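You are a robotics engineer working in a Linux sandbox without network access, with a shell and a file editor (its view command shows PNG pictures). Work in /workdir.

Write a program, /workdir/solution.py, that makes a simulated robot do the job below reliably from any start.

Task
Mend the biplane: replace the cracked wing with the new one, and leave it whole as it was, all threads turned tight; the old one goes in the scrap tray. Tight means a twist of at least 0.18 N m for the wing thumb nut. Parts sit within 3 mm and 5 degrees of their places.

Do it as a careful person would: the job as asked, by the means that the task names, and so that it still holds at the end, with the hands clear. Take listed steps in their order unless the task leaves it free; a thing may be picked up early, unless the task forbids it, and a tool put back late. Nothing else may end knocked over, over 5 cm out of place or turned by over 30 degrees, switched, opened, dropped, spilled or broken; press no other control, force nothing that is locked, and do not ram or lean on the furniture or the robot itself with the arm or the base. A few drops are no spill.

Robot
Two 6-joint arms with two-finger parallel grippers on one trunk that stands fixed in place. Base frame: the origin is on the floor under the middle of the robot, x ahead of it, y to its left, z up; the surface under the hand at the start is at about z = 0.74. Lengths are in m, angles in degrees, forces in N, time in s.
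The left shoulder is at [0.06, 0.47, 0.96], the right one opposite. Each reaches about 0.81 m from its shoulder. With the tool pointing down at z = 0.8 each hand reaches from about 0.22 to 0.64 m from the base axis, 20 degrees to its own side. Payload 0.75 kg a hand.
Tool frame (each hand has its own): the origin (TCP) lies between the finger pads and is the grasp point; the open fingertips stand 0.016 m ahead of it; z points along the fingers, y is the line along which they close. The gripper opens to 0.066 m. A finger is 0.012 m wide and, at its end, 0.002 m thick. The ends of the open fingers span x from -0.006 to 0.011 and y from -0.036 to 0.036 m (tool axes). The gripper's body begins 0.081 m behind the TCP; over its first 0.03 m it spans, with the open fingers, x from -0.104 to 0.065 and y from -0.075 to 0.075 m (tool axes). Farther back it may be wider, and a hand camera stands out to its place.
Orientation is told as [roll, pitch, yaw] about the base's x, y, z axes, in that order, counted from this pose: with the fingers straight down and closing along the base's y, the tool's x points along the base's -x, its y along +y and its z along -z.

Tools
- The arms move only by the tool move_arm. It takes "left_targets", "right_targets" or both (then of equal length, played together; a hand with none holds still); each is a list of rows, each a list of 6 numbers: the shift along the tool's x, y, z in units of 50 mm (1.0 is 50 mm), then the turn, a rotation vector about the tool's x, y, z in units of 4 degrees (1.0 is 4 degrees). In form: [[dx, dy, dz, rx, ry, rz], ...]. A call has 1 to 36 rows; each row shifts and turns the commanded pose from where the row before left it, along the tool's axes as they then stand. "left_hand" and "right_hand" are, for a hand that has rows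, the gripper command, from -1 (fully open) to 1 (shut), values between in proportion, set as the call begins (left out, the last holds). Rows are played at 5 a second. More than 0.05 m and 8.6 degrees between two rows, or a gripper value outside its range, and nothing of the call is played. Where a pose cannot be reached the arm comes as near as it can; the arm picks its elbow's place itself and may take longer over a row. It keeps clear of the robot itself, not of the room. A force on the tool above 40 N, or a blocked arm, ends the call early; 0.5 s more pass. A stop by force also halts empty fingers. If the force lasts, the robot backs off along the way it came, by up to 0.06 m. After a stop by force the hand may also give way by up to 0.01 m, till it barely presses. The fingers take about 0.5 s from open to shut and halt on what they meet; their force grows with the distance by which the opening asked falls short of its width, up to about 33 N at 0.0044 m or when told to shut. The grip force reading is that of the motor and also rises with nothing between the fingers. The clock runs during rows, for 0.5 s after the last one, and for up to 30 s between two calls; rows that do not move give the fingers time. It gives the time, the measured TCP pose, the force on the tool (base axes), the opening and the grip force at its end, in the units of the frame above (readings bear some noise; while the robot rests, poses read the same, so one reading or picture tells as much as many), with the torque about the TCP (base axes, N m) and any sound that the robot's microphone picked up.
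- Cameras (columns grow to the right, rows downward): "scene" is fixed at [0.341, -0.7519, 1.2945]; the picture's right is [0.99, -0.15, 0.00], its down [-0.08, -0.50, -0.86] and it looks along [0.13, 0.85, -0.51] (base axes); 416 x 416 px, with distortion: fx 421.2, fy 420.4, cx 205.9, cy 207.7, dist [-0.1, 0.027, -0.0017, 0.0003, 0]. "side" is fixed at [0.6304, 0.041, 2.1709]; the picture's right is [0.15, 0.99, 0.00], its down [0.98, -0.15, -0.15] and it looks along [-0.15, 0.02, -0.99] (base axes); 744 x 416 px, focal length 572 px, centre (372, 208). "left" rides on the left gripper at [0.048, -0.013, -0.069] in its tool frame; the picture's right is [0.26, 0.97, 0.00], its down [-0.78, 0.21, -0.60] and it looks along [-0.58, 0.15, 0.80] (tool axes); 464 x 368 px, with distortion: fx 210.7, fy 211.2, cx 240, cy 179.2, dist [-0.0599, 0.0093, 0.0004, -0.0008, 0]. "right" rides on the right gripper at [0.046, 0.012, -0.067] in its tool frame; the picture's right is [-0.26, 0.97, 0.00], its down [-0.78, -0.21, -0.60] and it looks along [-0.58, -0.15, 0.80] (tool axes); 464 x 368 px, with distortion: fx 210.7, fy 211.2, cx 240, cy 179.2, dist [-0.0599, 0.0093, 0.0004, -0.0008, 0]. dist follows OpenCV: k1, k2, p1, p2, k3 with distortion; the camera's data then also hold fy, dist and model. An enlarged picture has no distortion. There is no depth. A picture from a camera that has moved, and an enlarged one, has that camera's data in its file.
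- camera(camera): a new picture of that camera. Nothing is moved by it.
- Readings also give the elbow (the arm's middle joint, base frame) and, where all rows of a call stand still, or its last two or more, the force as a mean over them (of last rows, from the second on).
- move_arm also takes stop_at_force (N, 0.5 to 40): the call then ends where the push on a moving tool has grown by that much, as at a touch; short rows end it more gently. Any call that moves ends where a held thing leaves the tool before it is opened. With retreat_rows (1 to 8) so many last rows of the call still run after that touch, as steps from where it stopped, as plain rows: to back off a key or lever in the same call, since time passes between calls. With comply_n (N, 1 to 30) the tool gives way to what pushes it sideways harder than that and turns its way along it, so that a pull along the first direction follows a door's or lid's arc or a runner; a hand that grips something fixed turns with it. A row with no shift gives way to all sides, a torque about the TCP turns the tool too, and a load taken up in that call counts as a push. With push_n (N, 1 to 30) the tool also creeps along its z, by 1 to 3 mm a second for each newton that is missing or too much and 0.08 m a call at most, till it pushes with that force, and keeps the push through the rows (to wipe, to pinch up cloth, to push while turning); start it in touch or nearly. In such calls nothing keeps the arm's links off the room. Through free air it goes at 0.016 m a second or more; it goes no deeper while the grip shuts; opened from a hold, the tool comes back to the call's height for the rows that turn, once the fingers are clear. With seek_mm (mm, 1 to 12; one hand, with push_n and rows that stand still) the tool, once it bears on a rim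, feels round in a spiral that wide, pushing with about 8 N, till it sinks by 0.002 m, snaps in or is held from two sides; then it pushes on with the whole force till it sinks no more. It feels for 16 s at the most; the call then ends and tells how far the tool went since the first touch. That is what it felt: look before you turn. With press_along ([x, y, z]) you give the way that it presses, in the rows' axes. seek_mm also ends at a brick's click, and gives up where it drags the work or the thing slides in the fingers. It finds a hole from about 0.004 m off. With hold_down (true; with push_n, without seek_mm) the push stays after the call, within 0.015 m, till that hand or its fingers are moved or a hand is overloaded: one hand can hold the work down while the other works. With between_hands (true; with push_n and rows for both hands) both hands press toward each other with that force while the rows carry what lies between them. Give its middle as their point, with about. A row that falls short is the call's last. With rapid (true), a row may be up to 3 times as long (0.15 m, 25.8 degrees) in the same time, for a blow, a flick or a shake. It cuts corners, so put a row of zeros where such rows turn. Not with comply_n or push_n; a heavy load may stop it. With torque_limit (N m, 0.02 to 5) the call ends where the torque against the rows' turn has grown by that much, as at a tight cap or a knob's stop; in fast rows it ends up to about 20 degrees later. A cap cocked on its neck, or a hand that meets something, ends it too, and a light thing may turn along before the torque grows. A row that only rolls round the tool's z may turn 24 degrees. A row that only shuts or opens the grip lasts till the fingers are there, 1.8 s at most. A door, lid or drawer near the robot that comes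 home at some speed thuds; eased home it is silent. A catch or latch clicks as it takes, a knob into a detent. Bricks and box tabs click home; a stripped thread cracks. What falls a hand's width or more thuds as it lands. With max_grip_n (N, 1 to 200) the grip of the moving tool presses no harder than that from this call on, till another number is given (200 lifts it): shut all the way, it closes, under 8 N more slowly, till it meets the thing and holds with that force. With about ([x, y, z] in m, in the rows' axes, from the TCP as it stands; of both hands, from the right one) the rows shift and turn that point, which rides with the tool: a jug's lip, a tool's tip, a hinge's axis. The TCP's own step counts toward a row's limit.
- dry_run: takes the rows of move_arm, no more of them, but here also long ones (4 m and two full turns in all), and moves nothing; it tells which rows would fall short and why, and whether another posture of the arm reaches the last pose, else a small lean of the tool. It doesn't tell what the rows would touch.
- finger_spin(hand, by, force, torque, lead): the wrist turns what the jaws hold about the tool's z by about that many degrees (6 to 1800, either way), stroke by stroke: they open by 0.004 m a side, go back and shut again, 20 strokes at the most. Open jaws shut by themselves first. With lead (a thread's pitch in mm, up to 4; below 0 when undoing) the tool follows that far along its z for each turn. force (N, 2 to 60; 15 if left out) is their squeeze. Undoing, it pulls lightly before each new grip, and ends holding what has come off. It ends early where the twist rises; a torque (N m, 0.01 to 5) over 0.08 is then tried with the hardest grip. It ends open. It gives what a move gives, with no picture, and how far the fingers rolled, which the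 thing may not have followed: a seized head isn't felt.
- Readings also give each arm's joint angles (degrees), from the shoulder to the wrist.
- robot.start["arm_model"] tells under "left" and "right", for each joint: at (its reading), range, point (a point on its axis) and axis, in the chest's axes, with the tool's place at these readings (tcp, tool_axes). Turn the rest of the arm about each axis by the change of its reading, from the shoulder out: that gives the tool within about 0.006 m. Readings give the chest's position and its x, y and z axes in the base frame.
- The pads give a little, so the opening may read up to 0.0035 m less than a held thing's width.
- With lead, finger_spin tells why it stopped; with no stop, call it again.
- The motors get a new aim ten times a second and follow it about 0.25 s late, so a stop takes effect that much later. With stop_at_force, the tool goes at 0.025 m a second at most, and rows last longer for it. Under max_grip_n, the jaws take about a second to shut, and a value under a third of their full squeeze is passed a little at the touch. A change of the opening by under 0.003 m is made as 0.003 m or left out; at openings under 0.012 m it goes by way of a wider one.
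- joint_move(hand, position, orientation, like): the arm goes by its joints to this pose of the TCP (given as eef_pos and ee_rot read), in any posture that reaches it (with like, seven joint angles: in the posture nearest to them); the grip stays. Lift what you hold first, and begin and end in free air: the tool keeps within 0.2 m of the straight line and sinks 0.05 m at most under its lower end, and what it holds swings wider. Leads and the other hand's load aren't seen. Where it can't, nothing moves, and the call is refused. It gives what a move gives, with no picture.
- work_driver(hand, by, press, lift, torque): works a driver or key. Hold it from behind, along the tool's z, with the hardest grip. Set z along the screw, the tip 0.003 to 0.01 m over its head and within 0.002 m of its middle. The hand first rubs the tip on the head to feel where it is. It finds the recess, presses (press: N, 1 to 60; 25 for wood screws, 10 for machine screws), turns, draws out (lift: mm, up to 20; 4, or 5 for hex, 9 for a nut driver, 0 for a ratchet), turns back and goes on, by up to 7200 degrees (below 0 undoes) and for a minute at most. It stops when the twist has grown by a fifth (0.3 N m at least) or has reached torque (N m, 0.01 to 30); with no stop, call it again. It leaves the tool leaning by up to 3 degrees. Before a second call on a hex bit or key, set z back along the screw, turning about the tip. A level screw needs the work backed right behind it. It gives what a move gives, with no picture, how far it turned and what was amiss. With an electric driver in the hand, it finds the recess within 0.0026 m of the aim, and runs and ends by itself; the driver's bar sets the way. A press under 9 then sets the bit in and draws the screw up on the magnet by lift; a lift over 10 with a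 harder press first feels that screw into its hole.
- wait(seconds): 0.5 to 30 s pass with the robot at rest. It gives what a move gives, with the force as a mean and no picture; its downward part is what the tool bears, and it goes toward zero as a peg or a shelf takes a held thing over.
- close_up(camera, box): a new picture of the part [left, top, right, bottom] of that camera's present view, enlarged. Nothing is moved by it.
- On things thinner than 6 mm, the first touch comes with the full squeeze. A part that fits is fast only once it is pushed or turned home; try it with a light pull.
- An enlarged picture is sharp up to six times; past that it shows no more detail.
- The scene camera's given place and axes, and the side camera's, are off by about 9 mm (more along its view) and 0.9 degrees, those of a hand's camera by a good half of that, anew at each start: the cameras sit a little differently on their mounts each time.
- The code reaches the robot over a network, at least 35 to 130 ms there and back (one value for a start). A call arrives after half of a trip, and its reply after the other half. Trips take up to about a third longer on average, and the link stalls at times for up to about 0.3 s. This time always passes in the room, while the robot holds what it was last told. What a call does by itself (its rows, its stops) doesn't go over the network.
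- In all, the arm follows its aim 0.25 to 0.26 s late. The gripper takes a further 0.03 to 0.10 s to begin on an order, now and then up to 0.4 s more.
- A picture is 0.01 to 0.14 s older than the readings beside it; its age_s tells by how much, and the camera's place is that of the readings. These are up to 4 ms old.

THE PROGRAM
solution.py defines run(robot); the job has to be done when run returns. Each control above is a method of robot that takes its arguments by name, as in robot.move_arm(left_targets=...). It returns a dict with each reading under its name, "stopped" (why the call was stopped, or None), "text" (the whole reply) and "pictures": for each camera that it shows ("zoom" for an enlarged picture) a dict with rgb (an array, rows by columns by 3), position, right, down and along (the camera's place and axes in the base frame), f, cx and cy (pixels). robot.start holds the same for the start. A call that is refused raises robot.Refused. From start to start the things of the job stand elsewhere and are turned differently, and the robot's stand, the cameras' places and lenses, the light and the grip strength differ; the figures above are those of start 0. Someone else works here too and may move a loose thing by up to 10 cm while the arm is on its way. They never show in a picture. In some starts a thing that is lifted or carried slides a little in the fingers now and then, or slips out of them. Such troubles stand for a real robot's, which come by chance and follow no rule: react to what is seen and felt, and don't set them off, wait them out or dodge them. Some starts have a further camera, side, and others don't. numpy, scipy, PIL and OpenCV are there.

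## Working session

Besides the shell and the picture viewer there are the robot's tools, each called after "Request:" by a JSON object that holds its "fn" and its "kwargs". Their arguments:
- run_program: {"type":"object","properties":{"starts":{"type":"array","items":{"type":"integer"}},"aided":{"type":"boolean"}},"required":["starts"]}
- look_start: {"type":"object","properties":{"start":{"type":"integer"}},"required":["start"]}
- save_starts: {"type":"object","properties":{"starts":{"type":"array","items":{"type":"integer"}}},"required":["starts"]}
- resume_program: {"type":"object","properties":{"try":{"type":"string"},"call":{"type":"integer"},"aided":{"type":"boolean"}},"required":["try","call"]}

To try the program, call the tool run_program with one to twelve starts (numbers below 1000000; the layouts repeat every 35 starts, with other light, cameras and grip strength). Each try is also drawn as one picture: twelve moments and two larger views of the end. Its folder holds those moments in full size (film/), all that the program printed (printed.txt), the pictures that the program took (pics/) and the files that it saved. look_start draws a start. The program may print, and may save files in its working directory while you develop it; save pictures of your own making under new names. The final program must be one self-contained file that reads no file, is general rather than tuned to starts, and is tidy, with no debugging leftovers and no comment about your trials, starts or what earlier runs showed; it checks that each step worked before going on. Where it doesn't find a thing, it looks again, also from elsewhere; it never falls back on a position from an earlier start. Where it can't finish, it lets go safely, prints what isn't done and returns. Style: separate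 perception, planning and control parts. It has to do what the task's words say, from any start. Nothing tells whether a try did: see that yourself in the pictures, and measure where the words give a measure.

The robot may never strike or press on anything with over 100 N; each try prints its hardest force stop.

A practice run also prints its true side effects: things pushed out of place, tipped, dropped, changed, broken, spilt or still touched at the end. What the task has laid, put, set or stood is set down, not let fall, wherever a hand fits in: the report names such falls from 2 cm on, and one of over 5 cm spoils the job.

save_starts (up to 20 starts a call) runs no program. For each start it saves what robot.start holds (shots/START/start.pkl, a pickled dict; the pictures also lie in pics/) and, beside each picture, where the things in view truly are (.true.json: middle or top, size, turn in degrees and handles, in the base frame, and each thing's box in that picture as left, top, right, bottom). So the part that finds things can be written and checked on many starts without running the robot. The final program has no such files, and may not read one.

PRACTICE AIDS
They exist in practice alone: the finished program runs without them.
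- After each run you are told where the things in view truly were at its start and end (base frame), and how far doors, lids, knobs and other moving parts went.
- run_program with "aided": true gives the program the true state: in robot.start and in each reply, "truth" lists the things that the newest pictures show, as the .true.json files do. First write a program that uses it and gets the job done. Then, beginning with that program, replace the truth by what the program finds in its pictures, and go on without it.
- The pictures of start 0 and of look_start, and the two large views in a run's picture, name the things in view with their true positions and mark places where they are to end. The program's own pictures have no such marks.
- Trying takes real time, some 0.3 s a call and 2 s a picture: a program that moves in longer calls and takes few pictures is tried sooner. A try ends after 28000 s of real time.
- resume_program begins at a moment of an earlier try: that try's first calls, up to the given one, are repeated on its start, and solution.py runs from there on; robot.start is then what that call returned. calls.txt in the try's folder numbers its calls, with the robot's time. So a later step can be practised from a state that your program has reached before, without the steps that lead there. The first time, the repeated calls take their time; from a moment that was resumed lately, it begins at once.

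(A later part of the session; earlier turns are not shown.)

Request:
{"fn": "run_program", "kwargs": {"starts": [133,134,135,136,137,138,139,140,141,142,143,144]}}

```text
start 133: the program ran to its end; ended at 741 s after 507 calls; force stops 0; side effects: none; picture: runs/054_start133/film.png
truly, at the start (base frame, m): biplane fuselage middle [0.394, -0.006, 0.799], turned -151.0 degrees; new wing middle [0.307, 0.31, 0.757], turned -97.0 degrees; red cabin block middle [0.378, 0.024, 0.822], turned -151.0 degrees; upper wing middle [0.378, 0.024, 0.822], turned -151.0 degrees; wing thumb nut middle [0.378, 0.024, 0.852], turned -151.0 degrees; cracked wing middle [0.378, 0.024, 0.801], turned -151.0 degrees; scrap tray top [0.4, -0.3, 0.744], turned -90.0 degrees; scrap tray middle [0.4, -0.3, 0.751], turned -90.0 degrees; leaflet middle [0.643, 0.026, 0.873], turned -86.0 degrees
truly, at the end (base frame, m): biplane fuselage middle [0.383, -0.001, 0.799], turned -158.0 degrees; new wing middle [0.371, 0.03, 0.801], turned -157.0 degrees; red cabin block middle [0.371, 0.03, 0.822], turned -157.0 degrees; upper wing middle [0.37, 0.03, 0.822], turned -158.0 degrees; wing thumb nut middle [0.37, 0.03, 0.852], turned 24.0 degrees; cracked wing middle [0.4, -0.299, 0.747], turned 90.0 degrees; scrap tray top [0.4, -0.299, 0.744], turned -90.0 degrees; wing rest middle [0.309, 0.31, 0.747], turned -97.0 degrees; scrap tray middle [0.4, -0.299, 0.751], turned -90.0 degrees

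start 134: the program ran to its end; ended at 718 s after 484 calls; force stops 0; side effects: none; picture: runs/054_start134/film.png
truly, at the start (base frame, m): biplane fuselage middle [0.462, 0.071, 0.799], turned -144.0 degrees; new wing middle [0.48, 0.347, 0.757], turned -94.0 degrees; red cabin block middle [0.442, 0.098, 0.822], turned -144.0 degrees; upper wing middle [0.442, 0.098, 0.822], turned -144.0 degrees; wing thumb nut middle [0.442, 0.098, 0.852], turned -144.0 degrees; cracked wing middle [0.442, 0.098, 0.801], turned -144.0 degrees; scrap tray top [0.55, -0.25, 0.744], turned -90.0 degrees; scrap tray middle [0.55, -0.25, 0.751], turned -90.0 degrees
truly, at the end (base frame, m): biplane fuselage middle [0.447, 0.071, 0.799], turned -147.0 degrees; new wing middle [0.429, 0.099, 0.801], turned -147.0 degrees; red cabin block middle [0.429, 0.099, 0.822], turned -148.0 degrees; upper wing middle [0.428, 0.099, 0.822], turned -147.0 degrees; wing thumb nut middle [0.429, 0.099, 0.852], turned 124.0 degrees; cracked wing middle [0.55, -0.248, 0.747], turned 90.0 degrees; scrap tray top [0.546, -0.25, 0.744], turned -91.0 degrees; wing rest middle [0.478, 0.347, 0.747], turned -95.0 degrees

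start 135: the program ran to its end; ended at 768 s after 496 calls; force stops 0; side effects: none; picture: runs/054_start135/film.png
truly, at the start (base frame, m): biplane fuselage middle [0.451, -0.084, 0.799], turned -166.0 degrees; new wing middle [0.563, 0.217, 0.757], turned -94.0 degrees; red cabin block middle [0.443, -0.051, 0.822], turned -166.0 degrees; upper wing middle [0.443, -0.051, 0.822], turned -166.0 degrees; wing thumb nut middle [0.443, -0.051, 0.852], turned -166.0 degrees; cracked wing middle [0.443, -0.051, 0.801], turned -166.0 degrees; scrap tray top [0.6, -0.35, 0.744], turned -90.0 degrees; wing rest middle [0.563, 0.217, 0.747], turned -94.0 degrees
truly, at the end (base frame, m): biplane fuselage middle [0.451, -0.083, 0.799], turned -165.0 degrees; new wing middle [0.443, -0.051, 0.801], turned 14.0 degrees; red cabin block middle [0.443, -0.05, 0.822], turned -166.0 degrees; upper wing middle [0.443, -0.05, 0.822], turned -166.0 degrees; wing thumb nut middle [0.443, -0.051, 0.852], turned 74.0 degrees; cracked wing middle [0.608, -0.348, 0.747], turned 90.0 degrees; scrap tray top [0.611, -0.349, 0.744], turned -90.0 degrees
Setback: the fingers did not close on the cracked wing.

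start 136: the program ran to its end; ended at 643 s after 419 calls; force stops 0; side effects: none; picture: runs/054_start136/film.png
truly, at the start (base frame, m): biplane fuselage middle [0.376, 0.175, 0.799], turned -178.0 degrees; new wing middle [0.523, 0.346, 0.757], turned -101.0 degrees; red cabin block middle [0.375, 0.209, 0.822], turned -178.0 degrees; upper wing middle [0.375, 0.209, 0.822], turned -178.0 degrees; wing thumb nut middle [0.375, 0.209, 0.852], turned -178.0 degrees; cracked wing middle [0.375, 0.209, 0.801], turned -178.0 degrees; scrap tray top [0.5, -0.2, 0.744], turned -90.0 degrees; scrap tray middle [0.5, -0.2, 0.751], turned -90.0 degrees; wing rest middle [0.523, 0.346, 0.747], turned -101.0 degrees; leaflet middle [0.711, 0.161, 0.873], turned -84.0 degrees
truly, at the end (base frame, m): biplane fuselage middle [0.365, 0.18, 0.799], turned 178.0 degrees; new wing middle [0.367, 0.213, 0.801], turned -2.0 degrees; red cabin block middle [0.367, 0.214, 0.822], turned 177.0 degrees; upper wing middle [0.367, 0.214, 0.822], turned 178.0 degrees; wing thumb nut middle [0.366, 0.213, 0.852], turned -59.0 degrees; cracked wing middle [0.501, -0.199, 0.747], turned -90.0 degrees; scrap tray top [0.5, -0.2, 0.744], turned -90.0 degrees; wing rest middle [0.524, 0.346, 0.747], turned -100.0 degrees

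start 137: the program ran to its end; ended at 919 s after 585 calls; force stops 0; side effects: none; picture: runs/054_start137/film.png
truly, at the start (base frame, m): biplane fuselage middle [0.455, 0.036, 0.799], turned -178.0 degrees; new wing middle [0.434, 0.258, 0.757], turned -115.0 degrees; red cabin block middle [0.454, 0.069, 0.822], turned -178.0 degrees; upper wing middle [0.454, 0.069, 0.822], turned -178.0 degrees; wing thumb nut middle [0.454, 0.069, 0.852], turned -178.0 degrees; cracked wing middle [0.454, 0.069, 0.801], turned -178.0 degrees; scrap tray top [0.45, -0.3, 0.744], turned -90.0 degrees; scrap tray middle [0.45, -0.3, 0.751], turned -90.0 degrees; leaflet middle [0.707, -0.067, 0.873], turned -86.0 degrees
truly, at the end (base frame, m): biplane fuselage middle [0.437, 0.054, 0.799], turned 178.0 degrees; new wing middle [0.438, 0.088, 0.801], turned -2.0 degrees; red cabin block middle [0.438, 0.088, 0.822], turned 178.0 degrees; upper wing middle [0.438, 0.088, 0.822], turned 178.0 degrees; wing thumb nut middle [0.438, 0.088, 0.852], turned 28.0 degrees; cracked wing middle [0.449, -0.298, 0.747], turned 90.0 degrees; scrap tray top [0.449, -0.3, 0.744], turned -90.0 degrees; scrap tray middle [0.449, -0.3, 0.751], turned -90.0 degrees; wing rest middle [0.43, 0.259, 0.747], turned -115.0 degrees
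Setback: the scrap tray is not where it was last seen.
Setback: the new wing slipped out of the fingers.

start 138: the program ran to its end; ended at 692 s after 462 calls; force stops 0; side effects: none; picture: runs/054_start138/film.png
truly, at the start (base frame, m): biplane fuselage middle [0.411, 0.02, 0.799], turned 179.0 degrees; new wing middle [0.567, 0.212, 0.757], turned -80.0 degrees; red cabin block middle [0.412, 0.054, 0.822], turned 179.0 degrees; upper wing middle [0.412, 0.054, 0.822], turned 179.0 degrees; wing thumb nut middle [0.412, 0.054, 0.852], turned 179.0 degrees; cracked wing middle [0.412, 0.054, 0.801], turned 179.0 degrees; scrap tray top [0.55, -0.3, 0.744], turned -90.0 degrees; wing rest middle [0.567, 0.212, 0.747], turned -80.0 degrees; scrap tray middle [0.55, -0.3, 0.751], turned -90.0 degrees
truly, at the end (base frame, m): biplane fuselage middle [0.41, 0.034, 0.799], turned -179.0 degrees; new wing middle [0.41, 0.068, 0.801], turned 0.0 degrees; red cabin block middle [0.41, 0.068, 0.822], turned 180.0 degrees; upper wing middle [0.41, 0.068, 0.822], turned 180.0 degrees; wing thumb nut middle [0.41, 0.068, 0.852], turned -27.0 degrees; cracked wing middle [0.549, -0.298, 0.747], turned 90.0 degrees; scrap tray top [0.546, -0.3, 0.744], turned -91.0 degrees; scrap tray middle [0.546, -0.3, 0.751], turned -91.0 degrees

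start 139: the program ran to its end; ended at 766 s after 523 calls; force stops 0; side effects: none; picture: runs/054_start139/film.png
truly, at the start (base frame, m): biplane fuselage middle [0.433, 0.004, 0.799], turned 137.0 degrees; new wing middle [0.412, 0.252, 0.757], turned -73.0 degrees; red cabin block middle [0.456, 0.029, 0.822], turned 137.0 degrees; upper wing middle [0.456, 0.029, 0.822], turned 137.0 degrees; wing thumb nut middle [0.456, 0.029, 0.852], turned 137.0 degrees; cracked wing middle [0.456, 0.029, 0.801], turned 137.0 degrees; scrap tray top [0.45, -0.3, 0.744], turned -90.0 degrees; wing rest middle [0.412, 0.252, 0.747], turned -73.0 degrees; scrap tray middle [0.45, -0.3, 0.751], turned -90.0 degrees
truly, at the end (base frame, m): biplane fuselage middle [0.433, 0.003, 0.799], turned 137.0 degrees; new wing middle [0.456, 0.028, 0.801], turned 137.0 degrees; red cabin block middle [0.456, 0.028, 0.822], turned 137.0 degrees; upper wing middle [0.456, 0.028, 0.822], turned 137.0 degrees; wing thumb nut middle [0.456, 0.028, 0.852], turned 109.0 degrees; cracked wing middle [0.449, -0.298, 0.747], turned -91.0 degrees; scrap tray top [0.448, -0.3, 0.744], turned -90.0 degrees; scrap tray middle [0.448, -0.3, 0.751], turned -90.0 degrees; wing rest middle [0.411, 0.252, 0.747], turned -72.0 degrees
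Setback: the plane did not come along.
Setback: the upper wing is not where it was last seen.

start 140: the program ran to its end; ended at 1082 s after 716 calls; force stops 0; side effects: none; picture: runs/054_start140/film.png
truly, at the start (base frame, m): biplane fuselage middle [0.451, 0.126, 0.799], turned 140.0 degrees; new wing middle [0.472, 0.361, 0.757], turned -72.0 degrees; red cabin block middle [0.473, 0.152, 0.822], turned 140.0 degrees; upper wing middle [0.473, 0.152, 0.822], turned 140.0 degrees; wing thumb nut middle [0.473, 0.152, 0.852], turned 140.0 degrees; cracked wing middle [0.473, 0.152, 0.801], turned 140.0 degrees; scrap tray top [0.55, -0.2, 0.744], turned -90.0 degrees; scrap tray middle [0.55, -0.2, 0.751], turned -90.0 degrees; wing rest middle [0.472, 0.361, 0.747], turned -72.0 degrees
truly, at the end (base frame, m): biplane fuselage middle [0.431, 0.117, 0.799], turned 147.0 degrees; new wing middle [0.449, 0.146, 0.801], turned 150.0 degrees; red cabin block middle [0.449, 0.146, 0.822], turned 142.0 degrees; upper wing middle [0.449, 0.146, 0.822], turned 150.0 degrees; wing thumb nut middle [0.449, 0.145, 0.852], turned -60.0 degrees; cracked wing middle [0.554, -0.199, 0.747], turned -90.0 degrees; scrap tray top [0.552, -0.2, 0.744], turned -90.0 degrees; wing rest middle [0.473, 0.361, 0.747], turned -72.0 degrees
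Setback: the left hand was held up on its way.
Setback: the upper wing may not sit on its seat.
Setback: the upper wing may not sit on its seat.
Setback: the left hand was held up on its way.

start 141: the program ran to its end; ended at 754 s after 522 calls; force stops 0; side effects: none; picture: runs/054_start141/film.png
truly, at the start (base frame, m): biplane fuselage middle [0.45, 0.014, 0.799], turned -114.0 degrees; new wing middle [0.411, 0.241, 0.757], turned -116.0 degrees; red cabin block middle [0.419, 0.028, 0.822], turned -114.0 degrees; upper wing middle [0.419, 0.028, 0.822], turned -114.0 degrees; wing thumb nut middle [0.419, 0.028, 0.852], turned -114.0 degrees; cracked wing middle [0.419, 0.028, 0.801], turned -114.0 degrees; scrap tray top [0.5, -0.3, 0.744], turned -90.0 degrees; scrap tray middle [0.5, -0.3, 0.751], turned -90.0 degrees; leaflet middle [0.737, 0.112, 0.873], turned -77.0 degrees
truly, at the end (base frame, m): biplane fuselage middle [0.448, 0.014, 0.799], turned -114.0 degrees; new wing middle [0.417, 0.028, 0.801], turned -115.0 degrees; red cabin block middle [0.417, 0.028, 0.822], turned -114.0 degrees; upper wing middle [0.417, 0.028, 0.822], turned -115.0 degrees; wing thumb nut middle [0.417, 0.028, 0.852], turned 66.0 degrees; cracked wing middle [0.502, -0.299, 0.747], turned -90.0 degrees; scrap tray top [0.5, -0.3, 0.744], turned -90.0 degrees; wing rest middle [0.413, 0.24, 0.747], turned -117.0 degrees; scrap tray middle [0.5, -0.3, 0.751], turned -90.0 degrees
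Setback: the cabin is not where it was last seen.

start 142: the program ran to its end; ended at 714 s after 500 calls; force stops 0; side effects: none; picture: runs/054_start142/film.png
truly, at the start (base frame, m): biplane fuselage middle [0.396, -0.002, 0.799], turned -131.0 degrees; new wing middle [0.482, 0.268, 0.757], turned -83.0 degrees; red cabin block middle [0.371, 0.02, 0.822], turned -131.0 degrees; upper wing middle [0.371, 0.02, 0.822], turned -131.0 degrees; wing thumb nut middle [0.371, 0.02, 0.852], turned -131.0 degrees; cracked wing middle [0.371, 0.02, 0.801], turned -131.0 degrees; scrap tray top [0.5, -0.35, 0.744], turned -90.0 degrees; wing rest middle [0.482, 0.268, 0.747], turned -83.0 degrees; scrap tray middle [0.5, -0.35, 0.751], turned -90.0 degrees
truly, at the end (base frame, m): biplane fuselage middle [0.382, 0.005, 0.799], turned -136.0 degrees; new wing middle [0.359, 0.03, 0.801], turned 43.0 degrees; red cabin block middle [0.359, 0.029, 0.822], turned -137.0 degrees; upper wing middle [0.359, 0.03, 0.822], turned -137.0 degrees; wing thumb nut middle [0.359, 0.029, 0.852], turned 163.0 degrees; cracked wing middle [0.501, -0.348, 0.747], turned -90.0 degrees; scrap tray top [0.501, -0.35, 0.744], turned -90.0 degrees; scrap tray middle [0.501, -0.35, 0.751], turned -90.0 degrees; wing rest middle [0.482, 0.269, 0.747], turned -83.0 degrees

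start 143: the program ran to its end; ended at 733 s after 485 calls; force stops 0; side effects: none; picture: runs/054_start143/film.png
truly, at the start (base frame, m): biplane fuselage middle [0.539, 0.145, 0.799], turned 128.0 degrees; new wing middle [0.588, 0.382, 0.757], turned -88.0 degrees; red cabin block middle [0.566, 0.166, 0.822], turned 128.0 degrees; upper wing middle [0.566, 0.166, 0.822], turned 128.0 degrees; wing thumb nut middle [0.566, 0.166, 0.852], turned 128.0 degrees; cracked wing middle [0.566, 0.166, 0.801], turned 128.0 degrees; scrap tray top [0.55, -0.2, 0.744], turned -90.0 degrees; scrap tray middle [0.55, -0.2, 0.751], turned -90.0 degrees
truly, at the end (base frame, m): biplane fuselage middle [0.539, 0.145, 0.799], turned 129.0 degrees; new wing middle [0.565, 0.167, 0.801], turned -52.0 degrees; red cabin block middle [0.566, 0.167, 0.822], turned 128.0 degrees; upper wing middle [0.566, 0.167, 0.822], turned 128.0 degrees; wing thumb nut middle [0.565, 0.166, 0.852], turned 40.0 degrees; cracked wing middle [0.553, -0.201, 0.747], turned 90.0 degrees; scrap tray top [0.55, -0.2, 0.744], turned -90.0 degrees; wing rest middle [0.586, 0.382, 0.747], turned -88.0 degrees

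start 144: the program ran to its end; ended at 623 s after 433 calls; force stops 0; side effects: none; picture: runs/054_start144/film.png
truly, at the start (base frame, m): biplane fuselage middle [0.385, 0.092, 0.799], turned -166.0 degrees; new wing middle [0.424, 0.362, 0.757], turned -79.0 degrees; red cabin block middle [0.377, 0.125, 0.822], turned -166.0 degrees; upper wing middle [0.377, 0.125, 0.822], turned -166.0 degrees; wing thumb nut middle [0.377, 0.125, 0.852], turned -166.0 degrees; cracked wing middle [0.377, 0.125, 0.801], turned -166.0 degrees; scrap tray top [0.5, -0.25, 0.744], turned -90.0 degrees; scrap tray middle [0.5, -0.25, 0.751], turned -90.0 degrees; leaflet middle [0.696, 0.007, 0.873], turned -96.0 degrees
truly, at the end (base frame, m): biplane fuselage middle [0.374, 0.101, 0.799], turned -173.0 degrees; new wing middle [0.37, 0.135, 0.801], turned 5.0 degrees; red cabin block middle [0.37, 0.135, 0.822], turned -175.0 degrees; upper wing middle [0.37, 0.135, 0.822], turned -175.0 degrees; wing thumb nut middle [0.37, 0.135, 0.852], turned -113.0 degrees; cracked wing middle [0.501, -0.249, 0.747], turned -90.0 degrees; scrap tray top [0.5, -0.249, 0.744], turned -90.0 degrees; wing rest middle [0.422, 0.362, 0.747], turned -80.0 degrees; scrap tray middle [0.5, -0.249, 0.751], turned -90.0 degrees
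```

```bash
cd /workdir; ls; ls runs | tail -15; ls runs/054_start140; cat runs/054_start140/printed.txt; wc -l solution.py src/*
```

```text
an.py
blob.py
blob.txt
build.sh
dev.py
dr.py
e.py
e_drop.py
e_run.py
e_slip.py
ed.py
finalize.py
head.txt
key.sh
kin.py
last.sh
lg.py
lint.py
mkexp.sh
mont.py
old
pics
pv.py
runs
shots
solution.py
src
st.py
start0
sum.sh
t1.py
t10.py
t11.py
t12.py
t13.py
t14.py
t15.py
t16.py
t17.py
t18.py
t19.py
t2.py
t20.py
t21.py
t22.py
t23.py
t24.py
t25.py
t26.py
t27.py
t28.py
t29.py
t3.py
t30.py
t31.py
t32.py
t33.py
t34.py
t35.py
t36.py
t4.py
t5.py
t6.py
t7.py
t8.py
t9.py
tmp
tq.py
tr.py
vis0.py
xlib.py
053_start130
053_start131
053_start132
054_start133
054_start134
054_start135
054_start136
054_start137
054_start138
054_start139
054_start140
054_start141
054_start142
054_start143
054_start144
calls.txt
film
film.png
pics
printed.txt
solution.py
Setback: the left hand was held up on its way.
Setback: the upper wing may not sit on its seat.
Setback: the upper wing may not sit on its seat.
Setback: the left hand was held up on its way.
  2804 solution.py
    94 src/a_geometry.py
   337 src/b_kit.py
    31 src/b_setbacks.py
   166 src/c_vision.py
   100 src/d_map.py
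   112 src/e_chart.py
   217 src/f_eyes.py
   197 src/g_fallen.py
   128 src/h_plan.py
   129 src/i_regrasp.py
    67 src/j_arm.py
   290 src/k_hand.py
    90 src/l_scout.py
   238 src/m_work.py
   169 src/n_nut.py
    42 src/o_scrap.py
   220 src/p_salvage.py
   201 src/q_job.py
    74 src/z_dev.py
  5706 total
```

```bash
cd /workdir; cat src/q_job.py src/m_work.py
```

```text
# =============================================================================
# The job
# =============================================================================

ATTEMPTS = 8


class Job:
    def __init__(self, robot):
        self.link, self.kit = Link(robot), Kit()
        self.world = Map(self.kit.things)
        self.hands = [Hand(self.link, self.world, side) for side in SIDES]
        self.eyes = Eyes(self.kit, self.world)
        self.scout = Scout(self.hands, self.eyes)
        self.room = Room(self.world)
        self.handler = Handler(self.kit, self.scout, self.room)
        self.nut_work, self.salvage = NutWork(self.handler), Salvage(self.handler)
        self.worker = self.helper = self.plane_home = None
        self.missing = {}

    def steps(self):
        kit = self.kit
        return [("find the things", self.survey),
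                ("bring the plane within reach", self.draw_plane_near),
                ("take off the thumb nut", self.take_off_nut),
                ("take off the upper wing", lambda: self.take_off(kit.upper_wing)),
                ("take off the cabin", lambda: self.take_off(kit.cabin)),
                ("put the cracked wing in the scrap tray", self.scrap_old_wing),
                ("put on the new wing", lambda: self.put_on(kit.new_wing)),
                ("put on the cabin", lambda: self.put_on(kit.cabin)),
                ("put on the upper wing", lambda: self.put_on(kit.upper_wing)),
                ("put on and tighten the thumb nut", self.put_on_nut),
                ("put the plane back in its place", self.return_plane)]

    def survey(self):
        kit, world = self.kit, self.world
        shots = [shot for hand in self.hands[::-1] for shot in self.scout.tour(hand)]
        for part in kit.mounted():
            world.put(part, np.eye(4), 0.3 * MM, 2.0)
            world.forget(part)
        for thing in (kit.new_wing, kit.plane):
            if not self.scout.search(thing, shots):
                raise Setback(f"the {thing.name} is nowhere to be seen")
        world.known += kit.mounted()
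        if not any(self.eyes.locate(shot, kit.tray) for shot in shots) and not self.scout.search(kit.tray, shots):
            raise Setback("the scrap tray is nowhere to be seen")
        self.helper = self.scout.nearer_hand(world.place(kit.tray))
        self.worker, = (hand for hand in self.hands if hand is not self.helper)
        for shot in shots:
            for thing in (kit.new_wing, kit.plane, kit.tray):
                self.eyes.sight_any(shot, thing)
        self.scout.confirm(self.helper, kit.tray)
        for hand in self.hands:
            self.room.heights[hand] = self.eyes.table_heights([shot for shot in shots if shot.hand is hand])

    def draw_plane_near(self):
        self.scout.confirm(self.worker, self.kit.plane)
        place = self.world.place(self.kit.plane)
        if self.plane_home is None:
            self.plane_home = place
        excess = self.worker.radius(place[:3, 3]) - EASY_REACH
        if excess > 0.008:
            self.nut_work.carry_plane(self.worker, shift(*-excess * self.worker.outward(place[:3, 3])) @ place)
            if self.worker.radius(self.world.place(self.kit.plane)[:3, 3]) > EASY_REACH + 0.012:
                raise Setback("the plane did not come along")

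    def plane_is_home(self):
        way = inverse(self.plane_home) @ self.world.place(self.kit.plane)
        return norm(apply(way, PLANE_MIDDLE) - PLANE_MIDDLE) < 0.035 and abs(yaw_of(way)) < 20

    def return_plane(self):
        self.scout.confirm(self.worker, self.kit.plane)
        if not self.plane_is_home():
            self.nut_work.carry_plane(self.worker, self.plane_home)
            if not self.plane_is_home():
                raise Setback("the plane did not come along")

    def take_off_nut(self):
        kit = self.kit
        for part in (kit.upper_wing, kit.cabin):
            self.room.reserve(self.worker, part, self.world.place(kit.plane)[:3, 3])
        if kit.nut.carrier:
            self.nut_work.undo(self.worker)
        self.take_off(kit.nut)

    def take_off(self, part):
        if self.worker.load is not part and not self.is_clear_of_plane(part):
            self.handler.pick(self.worker, part)
            self.handler.taken_from[part] = None
        if self.worker.load is part:
            self.handler.park(self.worker)

    def is_clear_of_plane(self, part):
        places = [self.world.place(thing)[:2, 3] for thing in (part, self.kit.plane)]
        return norm(places[0] - places[1]) > 0.17

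    def is_scrapped(self):
        wing, tray = self.kit.old_wing, self.kit.tray
        corners = apply(inverse(self.world.place(tray)) @ self.world.place(wing), wing.shape.solids[0])
        return wing in self.world.known and (abs(corners[:, :2]) < tray.shape.patch.max(0)).all()

    def scrap_old_wing(self):
        wing, tray, hand = self.kit.old_wing, self.kit.tray, self.helper
        if not self.is_scrapped():
            if not hand.load and not self.worker.load:
                at_hand = not wing.carrier and self.scout.nearer_hand(self.world.place(wing)) is hand
                self.handler.pick(hand if at_hand else self.worker, wing)
            if self.worker.load:
                hand_over(self.worker, hand, self.eyes)
            self.handler.taken_from[wing] = None
            self.scout.confirm(hand, tray)
            places = [at_height(self.world.place(tray), TRAY_FLOOR + wing.height) @ turn("z", yaw) for yaw in (0, 180)]
            best = self.room.best_tool(hand, [place @ inverse(hand.load_pose) for place in places], but=[tray])
            self.handler.put(hand, places[best], TRAY_FLOOR, within=tray)
        for thing in (tray, wing):
            self.scout.confirm(hand, thing)
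        if not self.is_scrapped():
            raise Setback("the cracked wing does not lie in the scrap tray")

    def put_on(self, part):
        if part.carrier:
            return
        if self.worker.load is not part:
            self.handler.pick(self.worker, part, self.handler.seats(part))
        self.handler.mount(self.worker)

    def put_on_nut(self):
        nut = self.kit.nut
        if not nut.carrier:
            if self.worker.load is not nut:
                self.handler.pick(self.worker, nut)
            self.nut_work.start_thread(self.worker)
        self.nut_work.tighten(self.worker)

    def recover(self, setback):
        """Get ready to try a step again: empty the hands if need be, and find what is missing."""
        if isinstance(setback, Dropped) and not setback.thing.carrier:
            self.world.lose(setback.thing, setback.last_place)
            self.missing[setback.thing] = setback.last_place
        elif type(setback) is Lost:
            self.missing[setback.thing.carrier or setback.thing] = setback.last_place
        for hand in self.hands:
            if type(setback) is not Lost or hand.load and (hand.load.carrier or setback.thing in self.kit.parts):
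                self.handler.unload(hand)
        for thing in sorted(self.missing, key=lambda thing: (thing in self.kit.parts, -thing.shape.patch.max())):
            last_place = self.missing[thing]
            if thing in self.kit.parts:
                self.salvage.restore(thing, (self.worker, self.helper), last_place)
            elif thing is self.kit.tray:
                self.scout.find(thing, last_place, self.helper)
            else:
                self.find_plane(last_place)
            report_found(self, thing)  #DEV
            del self.missing[thing]

    def find_plane(self, last_place):
        """Find the plane after someone else has moved it, and take that as its place."""
        before = self.world.place(self.kit.plane)
        self.scout.find(self.kit.plane, last_place, self.worker)
        if self.plane_home is not None:
            self.plane_home = self.world.place(self.kit.plane) @ inverse(before) @ self.plane_home

    def attempt(self, step):
        setbacks = []
        while len(setbacks) < ATTEMPTS and sum(isinstance(setback, DeadEnd) for setback in setbacks) < 2:
            try:
                if setbacks:
                    self.recover(setbacks[-1])
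                return step()
            except TROUBLES as trouble:
                print(f"Setback: {trouble}.")
                if not isinstance(trouble, Setback): trace("BUG", __import__("traceback").format_exc())  #DEV
                trace("SETBACK", trouble, getattr(trouble, "last_place", np.eye(4))[:3, 3] * 1000)  #DEV
                setbacks.append(trouble)
                if len(setbacks) % 3 == 0:
                    self.world.doubt_arms()
        raise setbacks[-1]

    def withdraw(self):
        """Set down what the hands hold, and take them clear of the work."""
        for hand in self.hands:
            for _ in range(ATTEMPTS):
                try:
                    self.handler.unload(hand)
                    self.scout.rest(hand)
                    break
                except TROUBLES as trouble:
                    print(f"Setback: {trouble}.")

    def run(self):
        steps = self.steps()
        for number, (name, step) in enumerate(steps):
            if skip(self, number, name): continue  #DEV
            try:
                self.attempt(step)
            except TROUBLES:
                print("Not done: " + "; ".join(name for name, _ in steps[number:]) + ".")
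                break
        self.withdraw()


# =============================================================================
# Control: handling the parts
# =============================================================================

JAM_PIVOT, MOST_PIVOT = 3.0, 8.0
STAGE, HOVER = 0.02, 5.5 * MM
SIDESTEPS = [turn("z", yaw) @ shift(x=size * MM) @ turn("z", -yaw)
             for size, yaws in ((0.0, (0, 0)), (0.9, (0, 180, 90, 270)), (1.7, (45, 225, 135, 315))) for yaw in yaws]
TWISTS = [turn("z", yaw) for yaw in (0.0, 0.7, -0.7, 1.5, -1.5, 2.5, -2.5)]


class Handler:
    """Picks parts up, sets them down, and threads them on the stud."""

    def __init__(self, kit, scout, room):
        self.kit, self.scout, self.room = kit, scout, room
        self.eyes, self.world = scout.eyes, scout.world
        self.taken_from, self.misses = {}, {}

    def seats(self, part):
        """The poses that a part may have on the stud."""
        plane, wing = self.world.place(self.kit.plane), self.eyes.top_wing()
        guide = self.world.place(wing) if wing and part is self.kit.upper_wing else plane
        seat = flat(plane[0, 3], plane[1, 3], part.seat, yaw_of(guide) + 180 * (guide[:3, 0] @ plane[:3, 0] < 0))
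        keeps_its_way = part in (self.kit.cabin, self.kit.upper_wing)
        return [seat] if keeps_its_way else [seat @ turn("z", yaw) for yaw in turns_of(part.shape)]

    def approach(self, hand, part, hold):
        """Bring the open hand down to a part, measuring on the way; the function `hold` gives the grasp."""
        self.scout.clear_for(hand)
        over = self.world.place(part) @ hold()
        hand.travel(at_height(over, min(TRANSIT, over[2, 3] + 0.12)), TRANSIT)
        self.scout.check(hand, part)
        hand.travel(shift(z=0.025) @ self.world.place(part) @ hold(), TRANSIT)
        self.scout.check(hand, part)
        goal = self.world.place(part) @ hold()
        hand.ease(goal, step=0.01)
        hand.servo(lambda: goal, MM, twist=1.5, tries=6)

    def pick(self, hand, part, seats=()):
        hold = self.room.choose_grasp(hand, part, seats)
        self.approach(hand, part, lambda: hold)
        place = self.world.place(part)
        hand.grip(part, place)
        hand.load_pose = shift(y=-hand.load_pose[1, 3]) @ hand.load_pose
        if part is self.kit.new_wing and part.level > REST_TOP and not part.carrier:
            self.room.fixtures = self.room.fixtures or [apply(place, WING_REST)]
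        self.taken_from[part] = None if part.carrier else place
        carrier, part.carrier = part.carrier, None
        self.world.forget(part)
        if carrier:
            self.draw_off(hand)
        self.lift(hand, TRANSIT if carrier else hand.pose()[2, 3] + 0.02)
        self.eyes.sight_load(Snapshot(hand))

    def turns_in_fingers(self, hand):
        """Measure the held part; tells whether something has tipped it since it was last measured."""
        before = hand.load_pose
        self.eyes.sight_load(Snapshot(hand))
        return tilt_of(inverse(before) @ hand.load_pose) > JAM_PIVOT

    def draw_off(self, hand):
        """Take the held part off the stud by stages; where it jams, go back before the plane comes along."""
        part, start = hand.load, hand.pose()
        self.world.loosen(self.kit.plane, 0.003, 3.0)
        for _ in range(4):
            for rise in np.arange(0.0, STUD_TIP + part.bore + 6 * MM - self.height_of_load(hand), STAGE):
                hand.ease(hand.within_reach(shift(z=rise + STAGE) @ start), step=0.008)
                if self.turns_in_fingers(hand):
                    break
            else:
                return
            trace("JAM", part.name, rise)  #DEV
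            hand.ease(shift(z=rise) @ start)
            self.eyes.sight_load(Snapshot(hand))
            self.world.loosen(self.kit.plane, 0.005, 8.0)
            held = hand.pose() @ hand.load_pose
            start = hand.within_reach(flat(*held[:3, 3], yaw_of(held)) @ inverse(hand.load_pose))
            hand.ease(start)
        hand.let_go()
        raise Dropped(part, held, "jams on the stud")

    def lift(self, hand, height):
        hand.ease(hand.within_reach(at_height(hand.pose(), height)), step=0.008)

    def put(self, hand, place, floor, within=None):
        """Set the held part down with its top at this pose, on a floor of this height, maybe `within` a thing."""
        part = hand.load
        if within:
            relative = inverse(self.world.place(within)) @ place
            hand.travel(shift(z=0.06) @ place @ inverse(hand.load_pose), TRANSIT)
            self.eyes.sight(Snapshot(hand), within)
            place = self.world.place(within) @ relative
        hand.travel(shift(z=0.02) @ place @ inverse(hand.load_pose), TRANSIT)
        self.eyes.sight_load(Snapshot(hand))
        goal = place @ inverse(hand.load_pose)
        goal = shift(z=max(floor - apply(goal, FINGERTIPS)[:, 2].min(), 0.0)) @ goal
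        hand.ease(shift(z=-MM) @ goal)
        laid = hand.pose() @ hand.load_pose
        hand.let_go(part.width + 0.014)
        part.level = floor + part.height
        self.world.put(part, laid, 0.003, 3.0)
        hand.move(hand.within_reach(shift(z=0.04) @ hand.pose()))
        hand.set_grip(OPEN)

    def park(self, hand):
        """Set the held part down where it came from, or on a free spot."""
        part, origin = hand.load, self.taken_from.pop(hand.load, None)
        if origin is None:
            self.room.reserve(hand, part, self.world.place(self.kit.plane)[:3, 3])
        spot = self.room.spots[part] if origin is None else origin
        spots = [spot @ turn("z", yaw) for yaw in turns_of(part.shape)]
        best = self.room.best_tool(hand, [spot @ inverse(hand.load_pose) for spot in spots], but=[part])
        self.put(hand, spots[best], spot[2, 3] - part.height)
        self.room.spots.pop(part, None)
        self.scout.check(hand, part)

    def unload(self, hand):
        """Empty the hand, and take it up clear of the work."""
        if hand.load and not hand.load.carrier:
            if hand.pose()[2, 3] < TRANSIT - 0.01:
                self.lift(hand, TRANSIT)
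            self.park(hand)
        elif hand.load or hand.reading("width") < OPEN - 3 * MM:
            hand.press(hand.joints(), 0.0)
            hand.let_go()
        hand.rise(TRANSIT)

    def height_of_load(self, hand):
        return (hand.pose() @ hand.load_pose)[2, 3]

    def line_up(self, hand, which, level, offset, hover):
        """Bring the held part to where a dip takes its top to this level over the stud; tells whether it got there."""
        part = hand.load
        for count in range(5):
            self.scout.glance(hand, self.kit.plane)
            contact = at_height(self.seats(part)[which], level) @ offset @ inverse(hand.load_pose)
            mouth = apply(hand.load_pose, (0, 0, -part.bore))
            miss = apply(hand.before_dip(contact, hover), mouth) - apply(hand.pose(), mouth)
            if count == 4 or count and norm(miss[:2]) < 0.65 * MM:
                trace("lined up", count, miss * 1000, np.degrees(hand.miss(contact)[3:]))  #DEV
                return norm(miss[:2]) < 1.5 * MM
            hand.servo(lambda: hand.before_dip(contact, hover), 0.4 * MM, rise=1.5 * MM, twist=0.7, point=mouth)

    def dip_past(self, hand, level):
        """Dip till the top of the held part is well under this level; tells whether it got there."""
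        part, before = hand.load, hand.load_pose
        depth = level - self.height_of_load(hand)
        for _ in range(3):
            hand.dip(5.5 * MM - depth)
            self.eyes.sight_load(Snapshot(hand))
            last, depth = depth, level - self.height_of_load(hand)
            trace("dip", part.name, round(depth * 1000, 1), "off", apply(inverse(self.seats(part)[0]) @ hand.pose() @ hand.load_pose, (0, 0, -part.bore))[:2] * 1000, "pivot", round(tilt_of(hand.load_pose), 1), hand.reading("ft_force"))  #DEV
            if depth > 3 * MM or depth < last + 0.7 * MM or tilt_of(inverse(before) @ hand.load_pose) > JAM_PIVOT:
                break
        return depth > 2.2 * MM

    def sink_past(self, hand, which, level, offsets, hover=HOVER):
        """Lower the held part past a level at which it may catch, trying these offsets in turn."""
        part, catch = hand.load, (hand.load, level)
        for _ in range(5):
            can_go_back = self.taken_from.get(part) is not None
            if tilt_of(hand.load_pose) > MOST_PIVOT and can_go_back and self.misses.get(catch):
                raise Setback(f"the {part.name} has turned in the fingers")
            hand.ease(at_height(self.seats(part)[which], level + hover) @ inverse(hand.load_pose))
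            if self.line_up(hand, which, level, offsets[self.misses.get(catch, 0) % len(offsets)], hover):
                probe(hand, part, "hover")  #DEV
                if self.dip_past(hand, level):
                    return
                probe(hand, part, "blocked")  #DEV
                self.misses[catch] = self.misses.get(catch, 0) + 1
                self.world.loosen(self.kit.plane, 0.001, 1.0)
        raise Setback(f"the {part.name} does not go on")

    def thread_on(self, hand):
        """Get the hole of the held part over the stud's tip; tells which of its seats it is to take."""
        part, plane = hand.load, self.kit.plane
        self.scout.clear_for(hand)
        clear = STUD_TIP + part.height + 0.012
        tools = [at_height(seat, clear) @ inverse(hand.load_pose) for seat in self.seats(part)]
        which = self.room.best_tool(hand, tools, but=self.world.known)
        hand.travel(tools[which] @ hand.aside(0.06), TRANSIT)
        self.scout.check(hand, plane)
        hand.move(at_height(self.seats(part)[which], clear) @ inverse(hand.load_pose))
        self.scout.glance(hand, plane)
        self.sink_past(hand, which, STUD_TIP + part.bore, SIDESTEPS)
        return which

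    def settle(self, hand, which):
        """Slide the held part down the stud; tells whether it got to its seat."""
        part = hand.load
        for depth, play in ((2 * MM, 1.5 * MM), (4.5 * MM, 2.5 * MM)):
            hand.ease(shift(z=-depth) @ self.seats(part)[which] @ inverse(hand.load_pose), step=0.004)
            self.eyes.sight_load(Snapshot(hand))
            trace("seat", part.name, round((self.height_of_load(hand) - part.seat) * 1000, 1), hand.reading("ft_force"))  #DEV
            if self.height_of_load(hand) < part.seat + play:
                return True
        return False

    def work_past_gate(self, hand, which):
        """Try the held part at slight turns where it has caught on its way down; tells whether it got to its seat."""
        part = hand.load
        probe(hand, part, "caught")  #DEV
        if self.height_of_load(hand) < part.gate - 3 * MM:
            return False
        self.world.loosen(self.kit.plane, 0.002, 2.0)
        on_the_stud = STUD_TIP + part.bore - part.gate
        try:
            self.sink_past(hand, which, part.gate, TWISTS, min(HOVER, on_the_stud / 4))
        except Dropped:
            raise
        except Setback:
            return False
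        return self.settle(hand, which)

    def mount(self, hand):
        """Thread the held part on the stud, and let go of it as far down as it goes."""
        part = hand.load
        which = self.thread_on(hand)
        seated = self.settle(hand, which) or self.work_past_gate(hand, which)
        seat = self.seats(part)[which]
        hand.let_go()
        self.enter_mounted(part, seat)
        hand.move(hand.within_reach(shift(z=0.04) @ hand.pose()))
        if not seated or (self.eyes.rise_of(self.scout.check(hand, part), part) or 0.0) > 4 * MM:
            probe(hand, part, "unseated")  #DEV
            part.carrier = None
            raise Dropped(part, seat, "may not sit on its seat")
        probe(hand, part, "released")  #DEV

    def enter_mounted(self, part, seat):
        relative = inverse(self.world.place(self.kit.plane)) @ seat
        part.carrier, part.level = self.kit.plane, part.seat
        self.taken_from.pop(part, None)
        self.world.put(part, turn("z", yaw_of(relative)), 0.3 * MM, 2.0)
        self.world.loosen(self.kit.plane, 0.003, 3.0)
```

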